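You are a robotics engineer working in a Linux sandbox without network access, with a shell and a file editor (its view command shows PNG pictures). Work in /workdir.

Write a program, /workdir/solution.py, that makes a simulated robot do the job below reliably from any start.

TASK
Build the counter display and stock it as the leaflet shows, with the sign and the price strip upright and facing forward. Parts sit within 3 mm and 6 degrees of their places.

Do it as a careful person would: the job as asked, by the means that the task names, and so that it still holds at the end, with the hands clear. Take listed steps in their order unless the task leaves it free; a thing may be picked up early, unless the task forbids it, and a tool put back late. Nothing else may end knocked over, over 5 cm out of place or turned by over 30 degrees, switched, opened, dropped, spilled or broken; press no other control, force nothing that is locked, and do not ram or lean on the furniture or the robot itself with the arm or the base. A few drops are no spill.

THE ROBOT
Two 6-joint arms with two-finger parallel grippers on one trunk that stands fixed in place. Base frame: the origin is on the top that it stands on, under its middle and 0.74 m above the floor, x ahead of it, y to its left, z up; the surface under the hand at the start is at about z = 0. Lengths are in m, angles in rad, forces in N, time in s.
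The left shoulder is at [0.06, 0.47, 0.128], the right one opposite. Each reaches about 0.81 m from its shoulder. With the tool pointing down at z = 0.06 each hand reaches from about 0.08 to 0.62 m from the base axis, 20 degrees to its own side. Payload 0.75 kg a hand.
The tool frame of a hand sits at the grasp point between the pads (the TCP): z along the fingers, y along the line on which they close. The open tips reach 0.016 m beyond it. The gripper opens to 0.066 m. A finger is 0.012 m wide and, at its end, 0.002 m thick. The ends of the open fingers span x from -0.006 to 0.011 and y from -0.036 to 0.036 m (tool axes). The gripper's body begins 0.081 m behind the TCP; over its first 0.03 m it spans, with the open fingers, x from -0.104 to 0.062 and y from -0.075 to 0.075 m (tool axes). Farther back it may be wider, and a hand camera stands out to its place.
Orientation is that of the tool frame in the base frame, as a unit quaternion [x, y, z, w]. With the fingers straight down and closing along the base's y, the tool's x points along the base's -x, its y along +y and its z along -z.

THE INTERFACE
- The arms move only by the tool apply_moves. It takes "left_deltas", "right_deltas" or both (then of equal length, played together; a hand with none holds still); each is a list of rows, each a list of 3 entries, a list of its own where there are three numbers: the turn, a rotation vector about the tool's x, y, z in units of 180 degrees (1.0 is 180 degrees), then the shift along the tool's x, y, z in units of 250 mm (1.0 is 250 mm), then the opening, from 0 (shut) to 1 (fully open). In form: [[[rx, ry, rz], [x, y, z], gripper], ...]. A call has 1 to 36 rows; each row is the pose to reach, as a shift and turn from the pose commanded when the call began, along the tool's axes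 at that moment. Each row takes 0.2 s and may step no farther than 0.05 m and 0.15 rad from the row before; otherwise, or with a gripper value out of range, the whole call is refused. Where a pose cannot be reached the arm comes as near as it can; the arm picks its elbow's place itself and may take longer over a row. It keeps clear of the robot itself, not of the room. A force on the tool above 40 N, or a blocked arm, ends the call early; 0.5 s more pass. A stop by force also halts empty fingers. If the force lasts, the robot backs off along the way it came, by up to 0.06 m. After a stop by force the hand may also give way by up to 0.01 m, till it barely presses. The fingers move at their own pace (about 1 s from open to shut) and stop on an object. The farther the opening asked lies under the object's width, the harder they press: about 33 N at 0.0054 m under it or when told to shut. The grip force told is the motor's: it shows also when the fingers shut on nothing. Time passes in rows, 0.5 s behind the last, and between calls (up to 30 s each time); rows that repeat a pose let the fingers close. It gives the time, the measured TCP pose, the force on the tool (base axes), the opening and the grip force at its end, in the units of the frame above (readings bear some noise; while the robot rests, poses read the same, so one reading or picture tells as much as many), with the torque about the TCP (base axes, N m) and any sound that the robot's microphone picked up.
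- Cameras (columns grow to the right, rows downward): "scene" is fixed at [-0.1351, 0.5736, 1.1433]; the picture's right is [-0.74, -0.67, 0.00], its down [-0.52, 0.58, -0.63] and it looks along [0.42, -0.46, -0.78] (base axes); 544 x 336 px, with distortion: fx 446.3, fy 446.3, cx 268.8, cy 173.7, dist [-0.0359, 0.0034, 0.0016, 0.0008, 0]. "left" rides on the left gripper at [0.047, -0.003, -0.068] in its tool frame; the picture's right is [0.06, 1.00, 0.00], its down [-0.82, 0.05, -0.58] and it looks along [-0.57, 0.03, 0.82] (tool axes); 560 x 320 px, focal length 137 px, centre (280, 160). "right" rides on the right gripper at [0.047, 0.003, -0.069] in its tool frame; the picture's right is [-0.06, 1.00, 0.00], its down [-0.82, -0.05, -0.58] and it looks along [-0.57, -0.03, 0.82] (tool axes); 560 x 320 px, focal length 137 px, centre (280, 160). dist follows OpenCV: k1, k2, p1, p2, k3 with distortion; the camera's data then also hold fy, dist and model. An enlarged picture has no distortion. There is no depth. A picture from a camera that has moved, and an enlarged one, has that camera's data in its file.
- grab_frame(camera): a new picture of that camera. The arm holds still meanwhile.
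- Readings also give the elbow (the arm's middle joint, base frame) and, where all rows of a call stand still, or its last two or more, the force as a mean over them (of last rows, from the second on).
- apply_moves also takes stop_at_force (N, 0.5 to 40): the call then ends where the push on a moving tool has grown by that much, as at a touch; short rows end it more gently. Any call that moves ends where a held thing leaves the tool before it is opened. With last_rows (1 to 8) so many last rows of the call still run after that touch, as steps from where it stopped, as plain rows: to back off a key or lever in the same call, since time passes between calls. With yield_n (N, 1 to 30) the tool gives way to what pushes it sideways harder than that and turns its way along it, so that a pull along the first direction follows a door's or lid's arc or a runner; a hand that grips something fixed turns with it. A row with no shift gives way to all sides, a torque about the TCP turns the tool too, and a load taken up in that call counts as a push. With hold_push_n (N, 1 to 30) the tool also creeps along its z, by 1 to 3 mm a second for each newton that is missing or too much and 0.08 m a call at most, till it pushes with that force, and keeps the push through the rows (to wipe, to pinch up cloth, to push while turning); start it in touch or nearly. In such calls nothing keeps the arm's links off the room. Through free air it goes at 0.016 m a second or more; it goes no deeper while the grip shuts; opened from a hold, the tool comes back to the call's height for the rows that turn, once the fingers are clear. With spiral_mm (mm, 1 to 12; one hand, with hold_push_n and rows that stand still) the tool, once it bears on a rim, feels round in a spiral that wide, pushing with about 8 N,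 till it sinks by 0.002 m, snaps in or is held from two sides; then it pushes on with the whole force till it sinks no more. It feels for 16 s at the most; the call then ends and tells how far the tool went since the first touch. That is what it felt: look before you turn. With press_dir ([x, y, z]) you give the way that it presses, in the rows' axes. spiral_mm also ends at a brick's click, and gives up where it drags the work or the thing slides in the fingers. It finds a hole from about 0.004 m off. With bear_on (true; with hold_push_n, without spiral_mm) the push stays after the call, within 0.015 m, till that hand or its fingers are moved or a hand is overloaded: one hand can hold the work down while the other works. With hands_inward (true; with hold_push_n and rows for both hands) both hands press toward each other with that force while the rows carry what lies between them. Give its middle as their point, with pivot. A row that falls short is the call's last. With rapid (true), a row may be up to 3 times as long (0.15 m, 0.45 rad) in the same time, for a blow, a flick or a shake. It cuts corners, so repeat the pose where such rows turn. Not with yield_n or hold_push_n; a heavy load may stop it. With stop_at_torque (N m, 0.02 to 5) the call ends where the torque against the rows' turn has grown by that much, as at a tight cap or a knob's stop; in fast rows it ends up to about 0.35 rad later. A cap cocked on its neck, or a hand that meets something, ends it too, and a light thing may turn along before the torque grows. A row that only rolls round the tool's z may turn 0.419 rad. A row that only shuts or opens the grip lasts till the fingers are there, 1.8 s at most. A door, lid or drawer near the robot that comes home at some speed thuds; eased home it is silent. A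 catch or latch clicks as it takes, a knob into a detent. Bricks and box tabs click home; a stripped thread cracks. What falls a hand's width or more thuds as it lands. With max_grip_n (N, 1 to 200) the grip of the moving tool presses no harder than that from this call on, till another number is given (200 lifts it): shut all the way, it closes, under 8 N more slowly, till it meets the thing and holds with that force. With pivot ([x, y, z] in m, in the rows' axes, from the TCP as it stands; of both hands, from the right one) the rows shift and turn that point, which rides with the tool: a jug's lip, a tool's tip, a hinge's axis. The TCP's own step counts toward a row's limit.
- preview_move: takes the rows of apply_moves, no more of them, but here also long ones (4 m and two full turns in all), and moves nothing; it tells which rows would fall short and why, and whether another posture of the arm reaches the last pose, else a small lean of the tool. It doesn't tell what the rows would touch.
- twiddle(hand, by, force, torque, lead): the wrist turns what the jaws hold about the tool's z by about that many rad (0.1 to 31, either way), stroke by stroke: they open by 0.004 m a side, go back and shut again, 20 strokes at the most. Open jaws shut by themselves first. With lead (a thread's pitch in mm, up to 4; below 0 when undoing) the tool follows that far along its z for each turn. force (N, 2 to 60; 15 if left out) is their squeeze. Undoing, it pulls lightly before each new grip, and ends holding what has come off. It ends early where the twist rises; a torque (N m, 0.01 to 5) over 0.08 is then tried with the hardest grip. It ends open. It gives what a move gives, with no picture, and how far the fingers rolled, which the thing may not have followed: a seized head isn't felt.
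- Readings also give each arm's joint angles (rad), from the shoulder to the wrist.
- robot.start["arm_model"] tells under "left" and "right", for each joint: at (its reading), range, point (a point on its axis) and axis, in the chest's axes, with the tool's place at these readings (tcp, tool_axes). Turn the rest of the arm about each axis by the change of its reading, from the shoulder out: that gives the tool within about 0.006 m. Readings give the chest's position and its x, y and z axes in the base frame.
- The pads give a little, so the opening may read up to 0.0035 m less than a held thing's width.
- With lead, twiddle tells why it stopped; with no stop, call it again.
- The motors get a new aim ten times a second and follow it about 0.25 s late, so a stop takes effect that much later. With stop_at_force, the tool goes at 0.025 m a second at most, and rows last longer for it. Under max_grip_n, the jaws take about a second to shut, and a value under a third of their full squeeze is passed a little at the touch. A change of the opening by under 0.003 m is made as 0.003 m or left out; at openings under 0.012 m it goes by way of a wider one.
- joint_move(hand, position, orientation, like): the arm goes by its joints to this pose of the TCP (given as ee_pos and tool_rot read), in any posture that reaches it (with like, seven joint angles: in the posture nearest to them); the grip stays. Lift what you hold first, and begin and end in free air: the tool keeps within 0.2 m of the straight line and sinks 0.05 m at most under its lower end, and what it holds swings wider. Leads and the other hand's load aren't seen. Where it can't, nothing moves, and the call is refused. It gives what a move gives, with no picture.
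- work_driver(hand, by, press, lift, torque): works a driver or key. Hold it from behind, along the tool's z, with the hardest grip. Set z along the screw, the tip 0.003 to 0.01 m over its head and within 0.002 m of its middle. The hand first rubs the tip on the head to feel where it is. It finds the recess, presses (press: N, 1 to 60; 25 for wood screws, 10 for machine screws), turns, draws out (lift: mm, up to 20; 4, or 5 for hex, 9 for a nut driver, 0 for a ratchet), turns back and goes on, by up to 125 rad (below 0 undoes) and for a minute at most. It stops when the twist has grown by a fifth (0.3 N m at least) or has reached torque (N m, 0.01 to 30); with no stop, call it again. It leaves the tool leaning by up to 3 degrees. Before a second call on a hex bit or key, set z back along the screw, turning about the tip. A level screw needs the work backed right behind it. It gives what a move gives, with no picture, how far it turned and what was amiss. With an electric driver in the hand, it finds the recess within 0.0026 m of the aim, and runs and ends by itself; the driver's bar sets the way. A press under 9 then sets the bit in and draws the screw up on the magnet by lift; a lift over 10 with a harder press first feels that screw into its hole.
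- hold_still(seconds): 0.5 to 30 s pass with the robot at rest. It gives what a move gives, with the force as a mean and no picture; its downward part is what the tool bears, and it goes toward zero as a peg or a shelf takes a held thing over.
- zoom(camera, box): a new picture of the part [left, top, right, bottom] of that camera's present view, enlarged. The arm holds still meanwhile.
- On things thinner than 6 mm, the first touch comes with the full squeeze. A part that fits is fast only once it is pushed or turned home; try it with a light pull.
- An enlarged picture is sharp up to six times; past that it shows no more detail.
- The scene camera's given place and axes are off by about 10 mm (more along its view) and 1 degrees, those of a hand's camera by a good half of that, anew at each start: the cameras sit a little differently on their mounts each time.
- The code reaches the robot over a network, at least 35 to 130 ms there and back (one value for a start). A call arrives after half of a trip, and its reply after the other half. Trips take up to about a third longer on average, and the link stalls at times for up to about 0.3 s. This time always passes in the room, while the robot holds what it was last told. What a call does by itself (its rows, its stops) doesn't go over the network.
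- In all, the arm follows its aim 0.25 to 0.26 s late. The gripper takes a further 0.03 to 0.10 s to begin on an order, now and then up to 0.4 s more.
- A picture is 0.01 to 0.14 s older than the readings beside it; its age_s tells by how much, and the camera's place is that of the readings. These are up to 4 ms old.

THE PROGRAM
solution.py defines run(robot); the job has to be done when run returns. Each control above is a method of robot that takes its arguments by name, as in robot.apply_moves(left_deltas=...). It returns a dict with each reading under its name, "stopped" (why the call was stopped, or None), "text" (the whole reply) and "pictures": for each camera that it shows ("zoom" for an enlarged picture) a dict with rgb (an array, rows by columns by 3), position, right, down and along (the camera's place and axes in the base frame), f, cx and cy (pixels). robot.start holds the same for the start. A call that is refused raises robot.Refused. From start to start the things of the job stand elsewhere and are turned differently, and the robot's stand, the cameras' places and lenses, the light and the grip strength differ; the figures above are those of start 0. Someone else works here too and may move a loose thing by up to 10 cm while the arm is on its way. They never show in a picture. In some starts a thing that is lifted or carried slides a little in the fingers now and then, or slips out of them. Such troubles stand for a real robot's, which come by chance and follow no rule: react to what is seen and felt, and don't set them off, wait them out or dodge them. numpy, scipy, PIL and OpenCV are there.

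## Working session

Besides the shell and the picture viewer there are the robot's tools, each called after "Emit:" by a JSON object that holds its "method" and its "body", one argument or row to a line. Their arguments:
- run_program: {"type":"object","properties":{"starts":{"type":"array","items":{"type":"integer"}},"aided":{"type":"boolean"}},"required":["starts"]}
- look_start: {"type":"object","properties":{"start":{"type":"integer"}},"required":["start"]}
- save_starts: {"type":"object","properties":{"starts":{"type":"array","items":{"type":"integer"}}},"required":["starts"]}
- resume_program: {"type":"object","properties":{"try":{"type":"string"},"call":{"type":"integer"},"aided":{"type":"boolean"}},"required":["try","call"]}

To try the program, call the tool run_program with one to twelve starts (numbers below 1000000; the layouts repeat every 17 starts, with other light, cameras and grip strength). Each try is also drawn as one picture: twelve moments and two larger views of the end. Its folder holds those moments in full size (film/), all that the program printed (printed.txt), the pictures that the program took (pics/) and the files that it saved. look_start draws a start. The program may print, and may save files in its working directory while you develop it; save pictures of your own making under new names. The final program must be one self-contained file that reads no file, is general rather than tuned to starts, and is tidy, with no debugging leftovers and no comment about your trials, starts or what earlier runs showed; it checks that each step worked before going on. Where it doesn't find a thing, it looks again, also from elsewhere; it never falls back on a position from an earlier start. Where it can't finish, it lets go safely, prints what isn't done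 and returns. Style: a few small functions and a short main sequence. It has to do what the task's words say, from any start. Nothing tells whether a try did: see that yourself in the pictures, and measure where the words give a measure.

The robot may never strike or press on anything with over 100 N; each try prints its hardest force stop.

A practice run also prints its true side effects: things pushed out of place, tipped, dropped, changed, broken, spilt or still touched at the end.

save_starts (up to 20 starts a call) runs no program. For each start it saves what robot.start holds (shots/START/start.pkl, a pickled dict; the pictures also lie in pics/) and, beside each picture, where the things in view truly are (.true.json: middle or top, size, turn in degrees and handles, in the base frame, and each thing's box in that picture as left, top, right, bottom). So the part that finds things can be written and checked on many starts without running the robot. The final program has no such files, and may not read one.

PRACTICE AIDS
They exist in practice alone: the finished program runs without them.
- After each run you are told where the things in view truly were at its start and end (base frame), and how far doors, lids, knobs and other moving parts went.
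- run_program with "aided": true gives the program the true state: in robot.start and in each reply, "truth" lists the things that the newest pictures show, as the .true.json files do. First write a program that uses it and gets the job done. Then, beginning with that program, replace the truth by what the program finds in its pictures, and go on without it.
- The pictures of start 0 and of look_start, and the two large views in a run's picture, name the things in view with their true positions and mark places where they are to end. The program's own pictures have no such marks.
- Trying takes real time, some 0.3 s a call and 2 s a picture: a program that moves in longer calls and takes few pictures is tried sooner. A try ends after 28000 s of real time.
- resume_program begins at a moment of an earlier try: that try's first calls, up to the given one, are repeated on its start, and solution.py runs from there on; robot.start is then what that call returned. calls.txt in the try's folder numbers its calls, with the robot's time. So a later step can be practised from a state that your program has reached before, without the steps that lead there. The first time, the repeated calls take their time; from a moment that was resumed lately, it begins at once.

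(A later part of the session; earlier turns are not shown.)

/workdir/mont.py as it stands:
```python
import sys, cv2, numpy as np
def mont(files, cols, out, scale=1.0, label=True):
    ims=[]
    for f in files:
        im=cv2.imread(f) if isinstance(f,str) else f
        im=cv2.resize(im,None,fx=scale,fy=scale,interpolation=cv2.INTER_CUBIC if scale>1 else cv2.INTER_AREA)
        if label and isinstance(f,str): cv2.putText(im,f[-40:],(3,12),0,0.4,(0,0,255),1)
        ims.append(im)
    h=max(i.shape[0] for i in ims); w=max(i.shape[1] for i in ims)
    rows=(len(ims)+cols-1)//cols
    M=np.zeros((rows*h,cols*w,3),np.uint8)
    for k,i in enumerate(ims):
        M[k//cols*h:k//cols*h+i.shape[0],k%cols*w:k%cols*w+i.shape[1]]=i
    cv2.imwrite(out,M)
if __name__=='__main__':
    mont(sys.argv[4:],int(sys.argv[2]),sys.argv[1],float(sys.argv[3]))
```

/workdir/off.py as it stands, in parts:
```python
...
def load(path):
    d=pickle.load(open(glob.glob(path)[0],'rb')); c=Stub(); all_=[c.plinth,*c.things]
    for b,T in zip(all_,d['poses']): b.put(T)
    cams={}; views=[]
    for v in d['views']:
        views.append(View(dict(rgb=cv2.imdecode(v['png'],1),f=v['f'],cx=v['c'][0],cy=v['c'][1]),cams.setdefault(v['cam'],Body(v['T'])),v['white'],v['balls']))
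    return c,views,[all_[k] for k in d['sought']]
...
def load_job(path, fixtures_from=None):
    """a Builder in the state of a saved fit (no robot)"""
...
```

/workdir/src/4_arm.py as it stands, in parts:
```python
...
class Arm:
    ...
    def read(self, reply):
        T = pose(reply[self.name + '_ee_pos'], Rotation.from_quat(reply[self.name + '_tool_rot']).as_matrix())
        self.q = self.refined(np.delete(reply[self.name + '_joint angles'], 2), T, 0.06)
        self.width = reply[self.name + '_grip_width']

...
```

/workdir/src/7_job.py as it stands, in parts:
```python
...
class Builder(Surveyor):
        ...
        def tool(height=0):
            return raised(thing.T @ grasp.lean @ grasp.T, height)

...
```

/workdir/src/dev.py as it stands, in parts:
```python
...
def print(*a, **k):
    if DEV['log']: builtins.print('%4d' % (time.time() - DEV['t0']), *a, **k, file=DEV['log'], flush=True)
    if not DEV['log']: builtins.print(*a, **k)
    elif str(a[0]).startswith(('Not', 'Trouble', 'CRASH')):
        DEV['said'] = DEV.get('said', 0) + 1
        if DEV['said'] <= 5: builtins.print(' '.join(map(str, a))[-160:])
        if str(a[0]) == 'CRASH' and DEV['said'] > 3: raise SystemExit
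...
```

View /workdir/runs/028_start117/film.png

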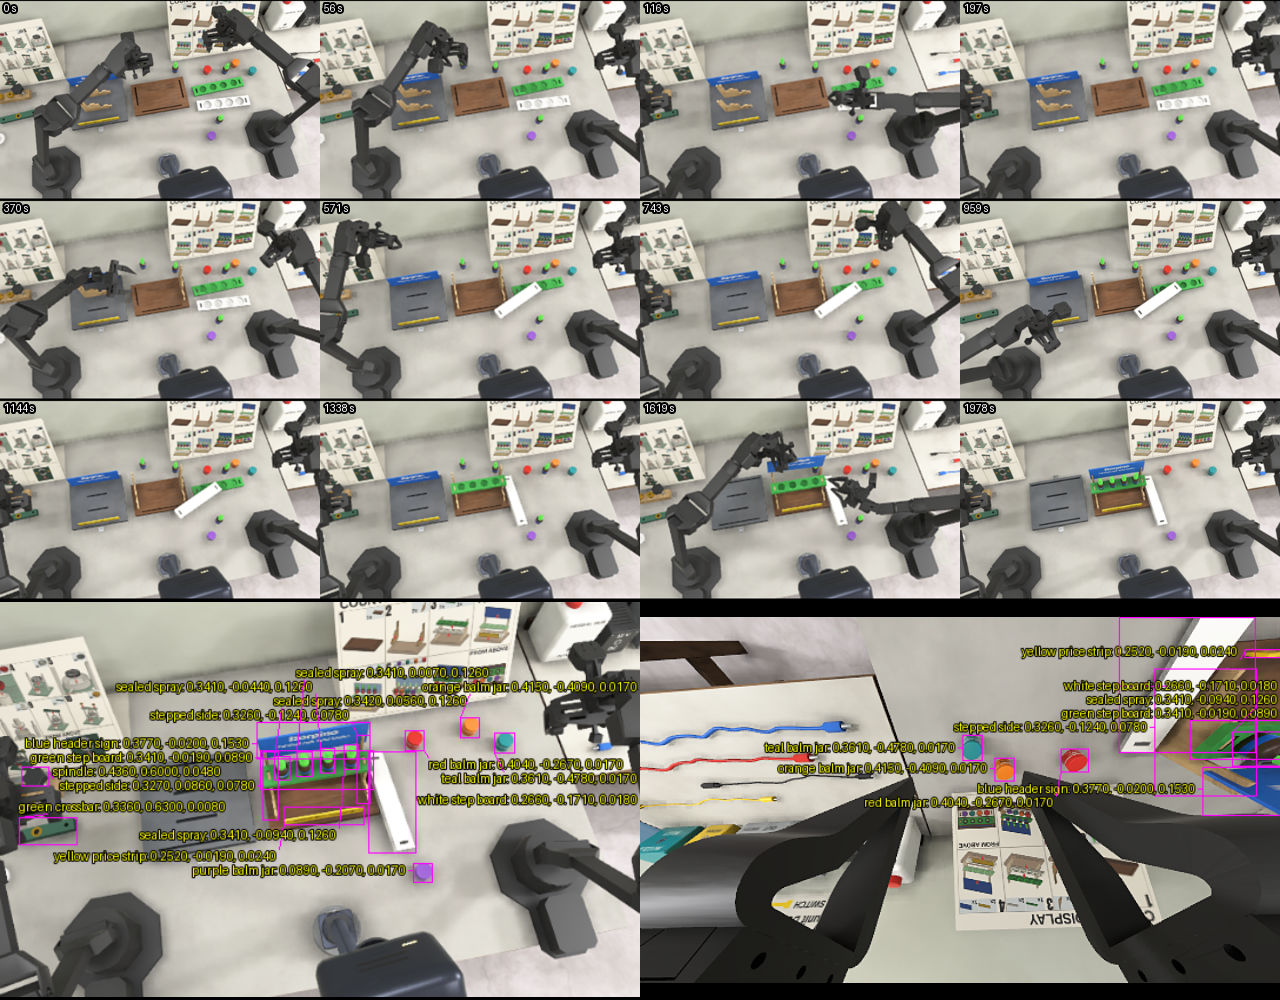

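```bash
cd /workdir && for r in runs/02[5-8]_start*; do echo -n "${r#runs/}: "; awk '/000survey/{f=1} /leaflet \[/{if(f)exit} f&&/seek white/{printf "%s/%s ", $5,$6}' $r/log.txt; echo; done | cut -c1-90 | paste - - | column -t -s$'\t'; cat > tmp/t3.py <<'E'
exec(open('off.py').read())
job=load_job('runs/028_start117/029fit.pkl'); arm=job.arms[1]
print(arm.tool(np.array([0.923,0.01,1.58,0.042,1.532,-0.581])))
for r in sorted(glob.glob('runs/028_*')):
    job=load_job(r+'/004*.pkl'); out=[]
    for m in pickle.load(open(r+'/dev.pkl','rb')):
        if m.get('held') and len(m['path'])>8:
            a=job.arms[m['arm']=='right']; Ts=np.array([a.tool(q) for q in m['path']])
            if norm(Ts[0,:2,3]-Ts[-1,:2,3])>0.08: out.append('%d'%(1e3*Ts[:,2,3].max()))
    print(r[-3:],*out)
E
python3 - < tmp/t3.py
```

```text
[[-0.075 -0.997  0.023  0.265]
 [-0.995  0.076  0.059 -0.17 ]
 [-0.06  -0.018 -0.998  0.221]
 [ 0.     0.     0.     1.   ]]
112 153 157 121 116 210 277 189 282 330 157 166 254 248 138 287 268
113 177 116 183 243 172 301 333 289 282 317 268 147 284 180
114 127 143 108 117 159 200 163 255 168 281 311 291 307 161 271 196
115 143 125 117 166 239 169 264 280 287 266 245 123 275 282 306
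116 173 180 193 140 194 303 325 359 161 229 284 271 270 205
117 186 118 140 228 152 271 271 282 252 270
118 151 189 115 158 255 182 304 297 170 266 221 165 146 315 242
119 133 127 201 123 112 160 252 187 289 157 180 287 255 119 135 249 200
120 148 139 181 122 111 210 223 168 271 218 285 301 280 141 319 183 305
121 165 119 158 230 225 262 193 355 318 282 112 261 147 290
122 135 171 116 204 169 214 157 288 296 203 216 278 160 273 295 191
123 100 155 122 113 209 213 169 282 231 328 266 289 191 324 270 261bash: column: command not found
```

```bash
cd /workdir; ls; wc -l src/*; cat build.py
```

```text
an1.py
an2.py
an3.py
build.py
chk.py
core.py
dev.pkl
dry.py
ed.py
exp.py
fake.py
lg.sh
lib0.py
mont.py
off.py
old
pics
rect.py
runs
shots
show.py
showlog.py
solution.py
src
start0
survey.pkl
tmp
vis.py
vis2.py
   74 src/1_geometry.py
  120 src/2_shapes.py
  232 src/3_vision.py
  234 src/4_arm.py
  106 src/5_things.py
  331 src/6_cell.py
  480 src/7_job.py
   68 src/dev.py
   16 src/exp1.py
   12 src/exp2.py
   37 src/exp_drop.py
   22 src/exp_lie.py
   19 src/exp_pole.py
   21 src/exp_self.py
   19 src/exp_stand.py
 1791 total
"""python3 build.py [extra files in src] ; 'final' strips the dev lines"""
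import sys,glob,re
final='final' in sys.argv
extra=[a for a in sys.argv[1:] if a!='final']
files=sorted(glob.glob('src/[0-9]_*.py'))+([] if final else ['src/dev.py'])+['src/%s.py'%e for e in extra]
s=''.join(open(f).read() for f in files)
if final: s=''.join(l for l in s.splitlines(True) if not l.rstrip().endswith('#dev'))
open('solution.py','w').write(s); compile(s,'solution.py','exec'); print(len(s.splitlines()),'lines')
```

```bash
cd /workdir; cat src/5_things.py src/6_cell.py
```

```text
# ---------------------------------------------------------------- the parts and how to hold them

PINCH = np.array([2.7, 0, 10]) * MM
Grasp = namedtuple('Grasp', 'T width cost lean', defaults=[np.eye(4)])


def pinches(width, points, azimuths, tilts, cost=0):
    """Grasps, in a thing's axes, that pinch it at one of the points (mm); the first point is the best."""
    grasps = []
    for point, azimuth, tilt in itertools.product(np.array(points) * MM, azimuths, tilts):
        T = pose(point, lean(azimuth, tilt)) @ pose(-PINCH)
        awkward = 1.2 * (1 + T[2, 2]) + 0.3 * (tilt > 0) + 8 * norm(point - np.array(points[0]) * MM)
        grasps.append(Grasp(T, width * MM, cost + awkward))
    return grasps


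def yaws(degrees):
    return [pose(turn=rz(a * DEG)) for a in degrees]


def resting(shape, degrees, turn=np.eye(3), level=0):
    """Poses in which the shape, so turned, rests at that level (mm) with its middle over the origin."""
    T = pose(turn=turn) @ pose(-shape.centre)
    return [yaw @ raised(T, level * MM - apply(T, shape.points)[:, 2].min()) for yaw in yaws(degrees)]


class Thing(Body):
    """A part of the display. Its seat is in the plinth's axes. It comes to it from `ahead` in front and sinks in by
    `depth`, the last `drop` by itself (all in mm). It may rest in each of the groups of poses; `alike` are the
    turns that leave it the same. A thing that `slides` is not centred by its seat."""

    def __init__(self, name, shape, seat, depth, grasps, rests, alike=(0,), supports=(), drop=0, ahead=0,
                 slides=False):
        super().__init__(None, shape)
        self.name, self.seat, self.supports = name, pose(np.array(seat) * MM), supports
        self.depth, self.drop, self.ahead = depth * MM, drop * MM, ahead * MM
        self.slides, self.stands = slides, len(alike) > 1
        self.grasps = sorted(grasps, key=lambda grasp: grasp.cost)
        self.rests, self.alike, self.round = rests, yaws(alike), len(alike) > 2
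        self.found, self.done, self.troubles = False, False, 0
        self.home = self.stop = self.grasp = None

    @property
    def toppled(self):
        """Whether it lies on its side, or did so when the hand that holds it took it."""
        return self.round and bool((self.home if isinstance(self.parent, Arm) else self.T)[2, 2] < 0.5)

    def lose(self):
        """Notes that it has left the fingers; it is to be sought first where it was picked up."""
        self.put(self.home)
        self.found = False

    @contextlib.contextmanager
    def blamed(self):
        """Counts a failure of the enclosed steps as one of this thing's troubles."""
        try:
            yield
        except Exception:
            self.troubles += 1
            raise


ALL_ROUND, SQUARE = range(0, 360, 10), np.arange(-9, 10, 3)


def side_part(name, y):
    """A stepped side; it has some play in its slot, so the hand may lean a little as it takes it."""
    grasps = pinches(6, [(8, 0, 60), (-3, 0, 50), (16, 0, 48)], (0, 180), range(-55, 56, 5))
    play = [pose(turn=rx(a * DEG)) for a in (-3.5, 3.5)]
    grasps += [grasp._replace(lean=T, cost=grasp.cost + 0.25) for grasp in grasps for T in play]
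    lying = [resting(SIDE, range(0, 360, 6), rx(a * DEG)) for a in (90, -90)]
    return Thing(f'{name} side', SIDE, (15, y, 6), 14, grasps, [resting(SIDE, 90 + SQUARE, level=4), *lying])


def board_part(colour, well, x, z, sides):
    """A step board, held across its width or else by the wall between its middle wells."""
    shape, grasps = board_shape(colour, well), pinches(48, [(0, 0, 10.5)], (90,), range(-40, 41, 5))
    grasps += pinches(52 - 2 * well, [(0, 0, 13)], (0,), range(-40, 41, 5), cost=2)
    rests = [resting(shape, range(0, 180, 3))]
    return Thing(f'{colour} board', shape, (x, 0, z), 13, grasps, rests, (0, 180), sides, ahead=8)


def plate_part(name, shape, seat, depth, points, **more):
    rests = [resting(shape, SQUARE, level=4), resting(shape, range(0, 180, 3), ry(90 * DEG))]
    return Thing(name, shape, seat, depth, pinches(4, points, (90, 270), range(-60, 61, 10)), rests, **more)


def stock_part(name, shape, seat, width, height, board, ahead):
    rests = [resting(shape, (0,)), resting(shape, ALL_ROUND, ry(90 * DEG))]
    grasps = pinches(width, [(0, 0, height)], (0,), range(-90, 91, 10))
    return Thing(name, shape, seat, 9, grasps, rests, ALL_ROUND, [board], ahead=ahead)


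def parts_of_display():
    """The parts in the order of the leaflet's steps."""
    sides = [side_part('right', -105), side_part('left', 105)]
    white, green = board_part('white', 19, -25, 42, sides), board_part('green', 16, 25, 82, sides)
    strip = plate_part('price strip', STRIP, (-64, 0, 6), 14, [(0, 0, 34), (0, 30, 34)], drop=7, ahead=3)
    sign = plate_part('sign', SIGN, (61, 0, 110), 40, [(0, y, 76) for y in (0, 25, 50, 75)], supports=sides,
                      drop=2, slides=True)
    sprays = [stock_part('spray', SPRAY, (25, y, 87), 30, 28, green, 0) for y in WELLS]
    jars = [stock_part(f'{colour} jar', jar_shape(colour), (-25, y, 47), 36, 25, white, 3)
            for colour, y in zip(('red', 'orange', 'teal', 'purple'), WELLS)]
    return [*sides, white, green, strip, sign, *sprays, *jars]


# ---------------------------------------------------------------- moving about and looking

class Obstacles:
    """What an arm has to keep clear of: the table, bodies, and the balls of the other arm."""

    def __init__(self, bodies, balls=np.array([[0, 0, -1, 0]])):
        solids = [[planes @ inv(body.T) for planes, _, hollow in body.shape.parts if not hollow] for body in bodies]
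        parts = sum(solids, [])
        self.planes, self.balls = np.vstack(parts), balls
        self.parts, self.bodies = (np.cumsum([0] + [len(group) for group in groups[:-1]]) for groups in (parts, solids))

    def distances(self, points):
        """From each point to each body."""
        to_parts = np.maximum.reduceat(points @ self.planes[:, :3].T + self.planes[:, 3], self.parts, 1)
        return np.minimum.reduceat(to_parts, self.bodies, 1)

    def gaps(self, balls):
        """The room between the balls and each obstacle."""
        centres = balls[:, :3]
        robot = (cdist(centres, self.balls[:, :3]) - self.balls[:, 3]).min(1) - 0.01
        return (np.c_[self.distances(centres), robot, centres[:, 2]] - balls[:, 3:]).min(0)

    def gap(self, balls):
        return self.gaps(balls).min()


def strain(q):
    """How awkward a posture is: a nearly straight elbow, or joints near their ends."""
    room = np.minimum(q - LIMITS[0], LIMITS[1] - q) / [0.06, 0.1, 0.1, 0.3, 0.25, 0.3]
    return 4 * max(0, 1.0 - q[2]) ** 2 + np.maximum(0, 1 - room) ** 2 @ [1.5, 0.5, 0.5, 0.5, 0.5, 0.5]


class Passage:
    """An arm's way, with what it holds, from where it is to a pose."""

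    def __init__(self, arm, held, T, obstacles):
        self.arm, self.obstacles, self.start, self.goal = arm, obstacles, arm.q, arm.joints(T)
        self.load = np.vstack([np.zeros((0, 3))] + [apply(thing.local, thing.shape.points[::5]) for thing in held])
        self.ends = np.array([arm.T[:3, 3], T[:3, 3]])
        rooms = self.gaps(self.start), self.gaps(self.goal)
        self.rooms = np.array([np.minimum(room, max(room.min(), 7 * MM)) for room in rooms]) - 1.5 * MM

    def gaps(self, q):
        carried = np.c_[apply(self.arm.tool(q), self.load), np.zeros(len(self.load))]
        return self.obstacles.gaps(np.vstack([self.arm.balls(q, self.arm.width), carried]))

    def clear(self, a, b, growth):
        """Whether the swing between two postures leaves room enough; the need grows from the passage's ends on."""
        for q in RANDOM.permutation(self.arm.swing(a, b, 0.008)[:-1]):
            away = norm(self.arm.tool(q)[:3, 3] - self.ends, axis=1, keepdims=True)
            needed = np.minimum((self.rooms + growth * away).min(0), 0.02)
            if not allowed(q, 0.022 * (away.min() < 0.05)) or (self.gaps(q) < needed).any():
                return False
        return True

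    def detours(self, room):
        """Random postures with that much room, ever farther off the straight way."""
        for reach in np.linspace(0.02, 0.32, 1000):
            share = np.clip(RANDOM.uniform(-0.3, 1.3), 0, 1)
            T = raised(self.arm.tool(self.start + (self.goal - self.start) * share), RANDOM.uniform(0, 4 * reach))
            q = self.arm.joints(T @ twist(RANDOM.normal(0, np.repeat([reach / 2, reach * 2], 3))))
            if allowed(q) and self.gaps(q).min() > room:
                yield q

    def route(self, growth, room):
        """Postures with clear swings between them, if any are found: two trees grow toward each other."""
        def link(tree, q):
            nearest = sorted(tree, key=lambda way: len(way) + norm(way[-1] - q))[:4]
            return next((way + [q] for way in nearest if self.clear(way[-1], q, growth)), None)

        if self.clear(self.start, self.goal, growth):
            return [self.start, self.goal]
        trees = [[self.start]], [[self.goal]]
        for q in self.detours(room):
            links = [link(tree, q) for tree in trees]
            if all(links):
                return links[0] + links[1][-2::-1]
            for tree, way in zip(trees, links):
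                tree += [way] * bool(way)


class Cell:
    """The robot and what is known of the table."""

    def __init__(self, robot):
        self.robot, self.arms = robot, [Arm(robot, 'left'), Arm(robot, 'right')]
        self.plinth, self.things = Body(None, PLINTH), parts_of_display()
        self.sign = next(thing for thing in self.things if thing.shape is SIGN)
        self.fixtures, self.unseen = {}, True

    def other(self, arm):
        return self.arms[arm is self.arms[0]]

    def held_by(self, arm):
        return [thing for thing in self.things if thing.parent is arm]

    def bodies(self):
        return [body for body in (self.plinth, *self.things) if body.local is not None]

    def obstacles(self, arm, alone=False, without=None):
        """The other arm counts with room to go up and down, unless it will be out of the way."""
        bodies = [body for body in self.bodies() if body.parent is not arm and body is not without]
        bodies += list(self.fixtures.values()) + [Body(self.plinth.T, UNSEEN)] * self.unseen
        balls = self.other(arm).balls(self.other(arm).q, self.other(arm).width)
        swept = np.vstack([balls + [0, 0, z, 0] for z in (-0.025, 0.035)])
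        return Obstacles(bodies) if alone else Obstacles(bodies, swept)

    def travel(self, arm, T):
        """Takes the tool and what it holds to a pose, by the joints and round what is in the way."""
        if not arm.in_step:
            arm.get_in_step()
        passage = Passage(arm, self.held_by(arm), T, self.obstacles(arm))
        way = passage.route(0.12, 0.025) or passage.route(0.03, 0.012)
        if not way:
            raise Trouble(f'there is no clear way for the {arm.name} arm')
        arm.follow([q for a, b in zip(way, way[1:]) for q in [a, *arm.swing(a, b)]])
        arm.get_in_step()

    def park(self, arm):
        T = pose((0.27, -0.5 * arm.sign, 0.34 if self.held_by(arm) else 0.24), lean(0, 10))
        if norm(arm.T[:3, 3] - T[:3, 3]) > 0.02:
            self.travel(arm, T)

    def robot_balls(self, arm, q):
        """The robot's parts that can hide something from this arm's camera."""
        other = self.other(arm)
        return np.vstack([hand_balls(arm.tool(q), arm.width)[:2 * len(FINGER)], other.balls(other.q, other.width)])

    def look(self, arm, points=None, camera=None):
        """A picture from the arm's camera, enlarged round the points if there are any."""
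        if points is None:
            picture = self.robot.grab_frame(camera=arm.name)['pictures'][arm.name]
        else:
            seen = apply(inv(arm.T @ arm.eye), points)
            uv = np.clip(FRAME / 2 + arm.focal * seen[:, :2] / np.maximum(seen[:, 2:], 0.01), 0, FRAME)
            half = FRAME / 2 * np.clip(((np.ptp(uv, axis=0) + 14) / FRAME).max(), 1 / 5, 1)
            middle = np.clip((uv.min(0) + uv.max(0)) / 2, half, FRAME - half)
            corners = np.r_[middle - half, middle + half].tolist()
            reply = self.robot.zoom(camera=arm.name, box=corners)
            DEV['truth'] = DEV.get('truth', [])[-3:] + [reply.get('truth', [])]  #dev
            picture = reply['pictures']['zoom']
        q0 = arm.q  #dev
        arm.read_camera(picture)
        DEV.setdefault('moves', []).append(dict(arm='look' + arm.name, jump=untwist(inv(arm.tool(q0)) @ arm.T), q=arm.q))  #dev
        return View(picture, camera or Body(arm.T @ arm.eye), arm.white, self.robot_balls(arm, arm.q))

    def viewpoints(self, arm, targets, distances, tilts, count):
        """Random free poses of the tool whose camera sees a target just beside the fingertips, with their views."""
        obstacles = self.obstacles(arm)
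        blank = {'rgb': np.zeros((*FRAME[::-1], 3), np.uint8), 'f': arm.focal, 'cx': FRAME[0] / 2, 'cy': FRAME[1] / 2}
        for target in RANDOM.choice(targets, count):
            R = lean(RANDOM.uniform(0, 360), RANDOM.uniform(*tilts), RANDOM.uniform(-180, 180))
            T = pose(target - R @ (arm.eye[:3, 3] + np.array([-0.15, 0, 0.99]) * RANDOM.uniform(*distances)), R)
            q = arm.joints(T)
            if allowed(q) and strain(q) < 0.6 and obstacles.gap(arm.balls(q, OPEN)) > 0.022:
                yield T, View(blank, Body(T @ arm.eye), arm.white, self.robot_balls(arm, q))

    def visit(self, arm, choices):
        """Goes to the best of the (score, pose) choices to which there is a way."""
        for _, T in sorted(choices, key=lambda choice: -choice[0])[:4]:
            with contextlib.suppress(Trouble):
                return self.travel(arm, T)
            print('visit failed')  #dev
        raise Trouble(f'the {arm.name} arm finds no place to look from')


# ---------------------------------------------------------------- getting to know the table

LOOSE, CAMERA = spread(1, 0.8), spread(1.5, 0.4)
PLINTH_RESTS = resting(PLINTH, range(-39, 40, 3))


def on_table(body):
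    """The spread of a body that can slide and turn on the table; a round one is not turned about its own axis."""
    up = body.T[2, :3] ** 2
    return spread(10 - 9.7 * up, 0.1 + 4.9 * up * [1, 1, not getattr(body, 'round', False)])


def share_out(things, shape, way):
    """Lets the like things of that shape take each other's places, so that they stand in their order along a way."""
    twins = [thing for thing in things if thing.shape is shape and thing.T[2, 3] < 0.03]
    for thing, T in zip(twins, sorted([twin.T for twin in twins], key=lambda T: T[:2, 3] @ way)):
        thing.put(T)


class Surveyor(Cell):
    """Finds out where the cameras, the fingers and the parts are."""

    def find_plinth(self):
        """A first idea of where the plinth is, which also tells roughly where the leaflets stand."""
        for arm in self.arms * 4:
            T, score = search(PLINTH, PLINTH_RESTS, [self.look(arm)])[0]
            print('plinth', round(score, 2))  #dev
            if score > 0.3:
                break
            arm.go(raised(arm.T, 0.03) @ pose(turn=rz(0.25 * arm.sign)))
        else:
            raise Trouble('the plinth is not to be seen')
        self.plinth.put(T)
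        self.fixtures = {'leaflet': Body(T @ pose((0.13, -0.36, 0)), LEAFLET), 'next': Body(T, NEIGHBOURS),
                         'leaflet end': Body(T @ pose((0.13, -0.27, 0)), LEAFLET),
                         'far leaflet': Body(T @ pose((0.15, 0.63, 0)), LEAFLET),
                         'pole': Body(np.eye(4), POLE, self.arms[0].base),
                         **{arm.name: Body(pose(arm.shoulder * [1, 1, 0]), ARM_BASE, arm.base) for arm in self.arms}}

    def sight_plinth(self, arm):
        """From where the plinth shows, learns where the arm's camera is; gives how far off it was reckoned."""
        view = self.look(arm, self.plinth.points(9) if len(arm.sightings) > 3 else None)
        reckoned = view.camera.T
        for T in [self.plinth.T] + [T for T, _ in search(PLINTH, PLINTH_RESTS, [view])[:3]]:
            view.camera.put(self.plinth.T @ inv(T) @ reckoned)
            share, covariance = fit([view], {view.camera: spread(15, 4)}, [self.plinth], [self.plinth],
                                    (20, 14, 8, 4, 2, 2))
            print('cal', arm.name, round(share[self.plinth], 2), dev_gap(reckoned, view.camera.T))  #dev
            if share[self.plinth] > 0.72:
                arm.calibrate(view.camera.T, covariance)
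                return norm((view.camera.T @ inv(reckoned) @ self.plinth.T - self.plinth.T)[:3, 3])
        return np.inf

    def calibrate(self, arm):
        """Looks at the plinth from many sides, till it shows where it is expected."""
        self.sight_plinth(arm)
        self.park(self.other(arm))
        for _ in range(20):
            choices = []
            for T, view in self.viewpoints(arm, [self.plinth.T[:3, 3] + [0, 0, 0.02]], (0.2, 0.32), (0, 50), 500):
                q, shown = arm.joints(T), view.shows(self.plinth.points(25), [self.plinth]).mean()
                novelty = min([norm((q - seen) * [3, 2, 2, 1, 1, 0.5]) for seen, _, _ in arm.sightings] + [1.5])
                choices.append((shown ** 3 * novelty - 0.03 * norm(q - arm.q), T))
            self.visit(arm, choices)
            if self.sight_plinth(arm) < 4 * MM and len(arm.sightings) >= 9:
                return
        raise Trouble(f'the {arm.name} camera does not make out the plinth')

    def get_ready(self):
        """Finds the plinth and calibrates both arms on it."""
        for arm in self.arms:
            arm.sightings = []
        self.find_plinth()
        for arm in self.arms:
            self.calibrate(arm)

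    def scan(self):
        """Pictures from places that together show all of the table and the leaflet."""
        def gain(view):
            near = np.minimum(1, 0.35 / norm(points - view.camera.T[:3, 3], axis=1))
            return view.shows(points, self.bodies()) * near ** 3

        drawings = apply(self.fixtures['leaflet'].T, [point for point, _, _ in LEAFLET.probes[::4]])
        points = np.vstack([TABLE[22:180:11, 30:290:11].reshape(-1, 3) + [0, 0, 0.02], drawings])
        seen, views, self.unseen = np.zeros(len(points)), [], True
        for arm, count in zip(self.arms[::-1], (7, 4)):
            self.park(self.other(arm))
            for _ in range(0 if self.held_by(arm) else count):
                places = self.viewpoints(arm, points[points[:, 1] * arm.sign < 0.15], (0.28, 0.42), (0, 30), 500)
                self.visit(arm, [((gain(view) * 0.3 ** seen).sum(), T) for T, view in places])
                views.append(self.look(arm))
                seen += gain(views[-1])
        self.unseen = False
        return views

    def guesses(self, thing, last, views):
        """Poses at which the thing may be, with scores: where it last was, then where its colours show, and its
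        seat. Where another thing stands, or a twin last stood, is left out."""
        def free(T):
            return others.distances(apply(T, thing.shape.points[::9] * 0.9 + thing.shape.centre * 0.1)).min() > 0

        twins = [Body(T, twin.shape) for twin, T in last.items() if twin.shape is thing.shape and twin is not thing]
        others, seat = Obstacles(self.bodies() + twins), self.plinth.T @ thing.seat
        if thing in last:
            yield last[thing], 0.3
        for group in thing.rests:
            yield from [(T, score) for T, score in search(thing.shape, group, views) if score > 0.07 and free(T)][:4]
        if thing.troubles and not thing.found and all(support.done for support in thing.supports):
            yield seat, 0.15

    def match(self, body, T, views):
        """Fits the body from that pose on; gives the share of its edges that the views show."""
        body.put(T)
        return fit(views, {body: on_table(body)}, [body], self.bodies(), (9, 5, 3))[0][body]

    def seek(self, thing, last, views):
        """Puts the thing where its colours and edges show best; tells whether it was found."""
        best, place = 0, None
        for T, score in self.guesses(thing, last, views):
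            share = self.match(thing, T, views) if score * 0.7 > best else 0
            if share: print('   seek', thing.name, round(score, 2), round(share, 2), T[:3, 3].round(3))  #dev
            if share > 0.12 and share * score > best:
                best, place = share * score, thing.T
            if share > 0.6:
                break
        thing.put(place)
        return best > 0

    def locate(self, views):
        """Finds the plinth and the parts that are not yet in place; a part that does not show is marked so."""
        loose = [thing for thing in self.things if not thing.done and thing.parent not in self.arms]
        last = {body: body.T for body in self.bodies()}
        if not any(self.match(self.plinth, T, views) > 0.3
                   for T in (self.plinth.T, search(PLINTH, PLINTH_RESTS, views)[0][0])):
            self.plinth.put(last[self.plinth])
            raise Trouble('the plinth is not to be seen')
        for thing in loose:
            thing.put(None)
        for thing in loose:
            thing.found = self.seek(thing, last, views)
        for thing in loose:
            if not thing.found:
                thing.put(last.get(thing))
        found = [thing for thing in loose if thing.found]
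        fit(views, {view.camera: CAMERA for view in views} | {thing: on_table(thing) / 3 for thing in found},
            [self.plinth, *found], self.bodies(), (4, 2))
        share_out(found, SIDE, (0.3, 1))
        share_out(found, SPRAY, (0.3, -1))

    def locate_fixtures(self, views):
        """The rack is where the sign stands at first; the leaflet is known by its drawings."""
        if 'rack' not in self.fixtures and self.sign.found:
            self.fixtures['rack'] = Body(pose(self.sign.T[:3, 3], self.plinth.T[:3, :3]), RACK)
        T, score = search(LEAFLET, [pose(turn=self.fixtures['leaflet'].T[:3, :3])], views)[0]
        if score > 0.2:
            self.fixtures['leaflet'] = self.fixtures['leaflet end'] = Body(T, LEAFLET)

    def survey(self):
        views = self.scan()
        dev_survey(self, views)  #dev
        self.locate(views)
        self.locate_fixtures(views)
        dev_located(self, views)  #dev
```

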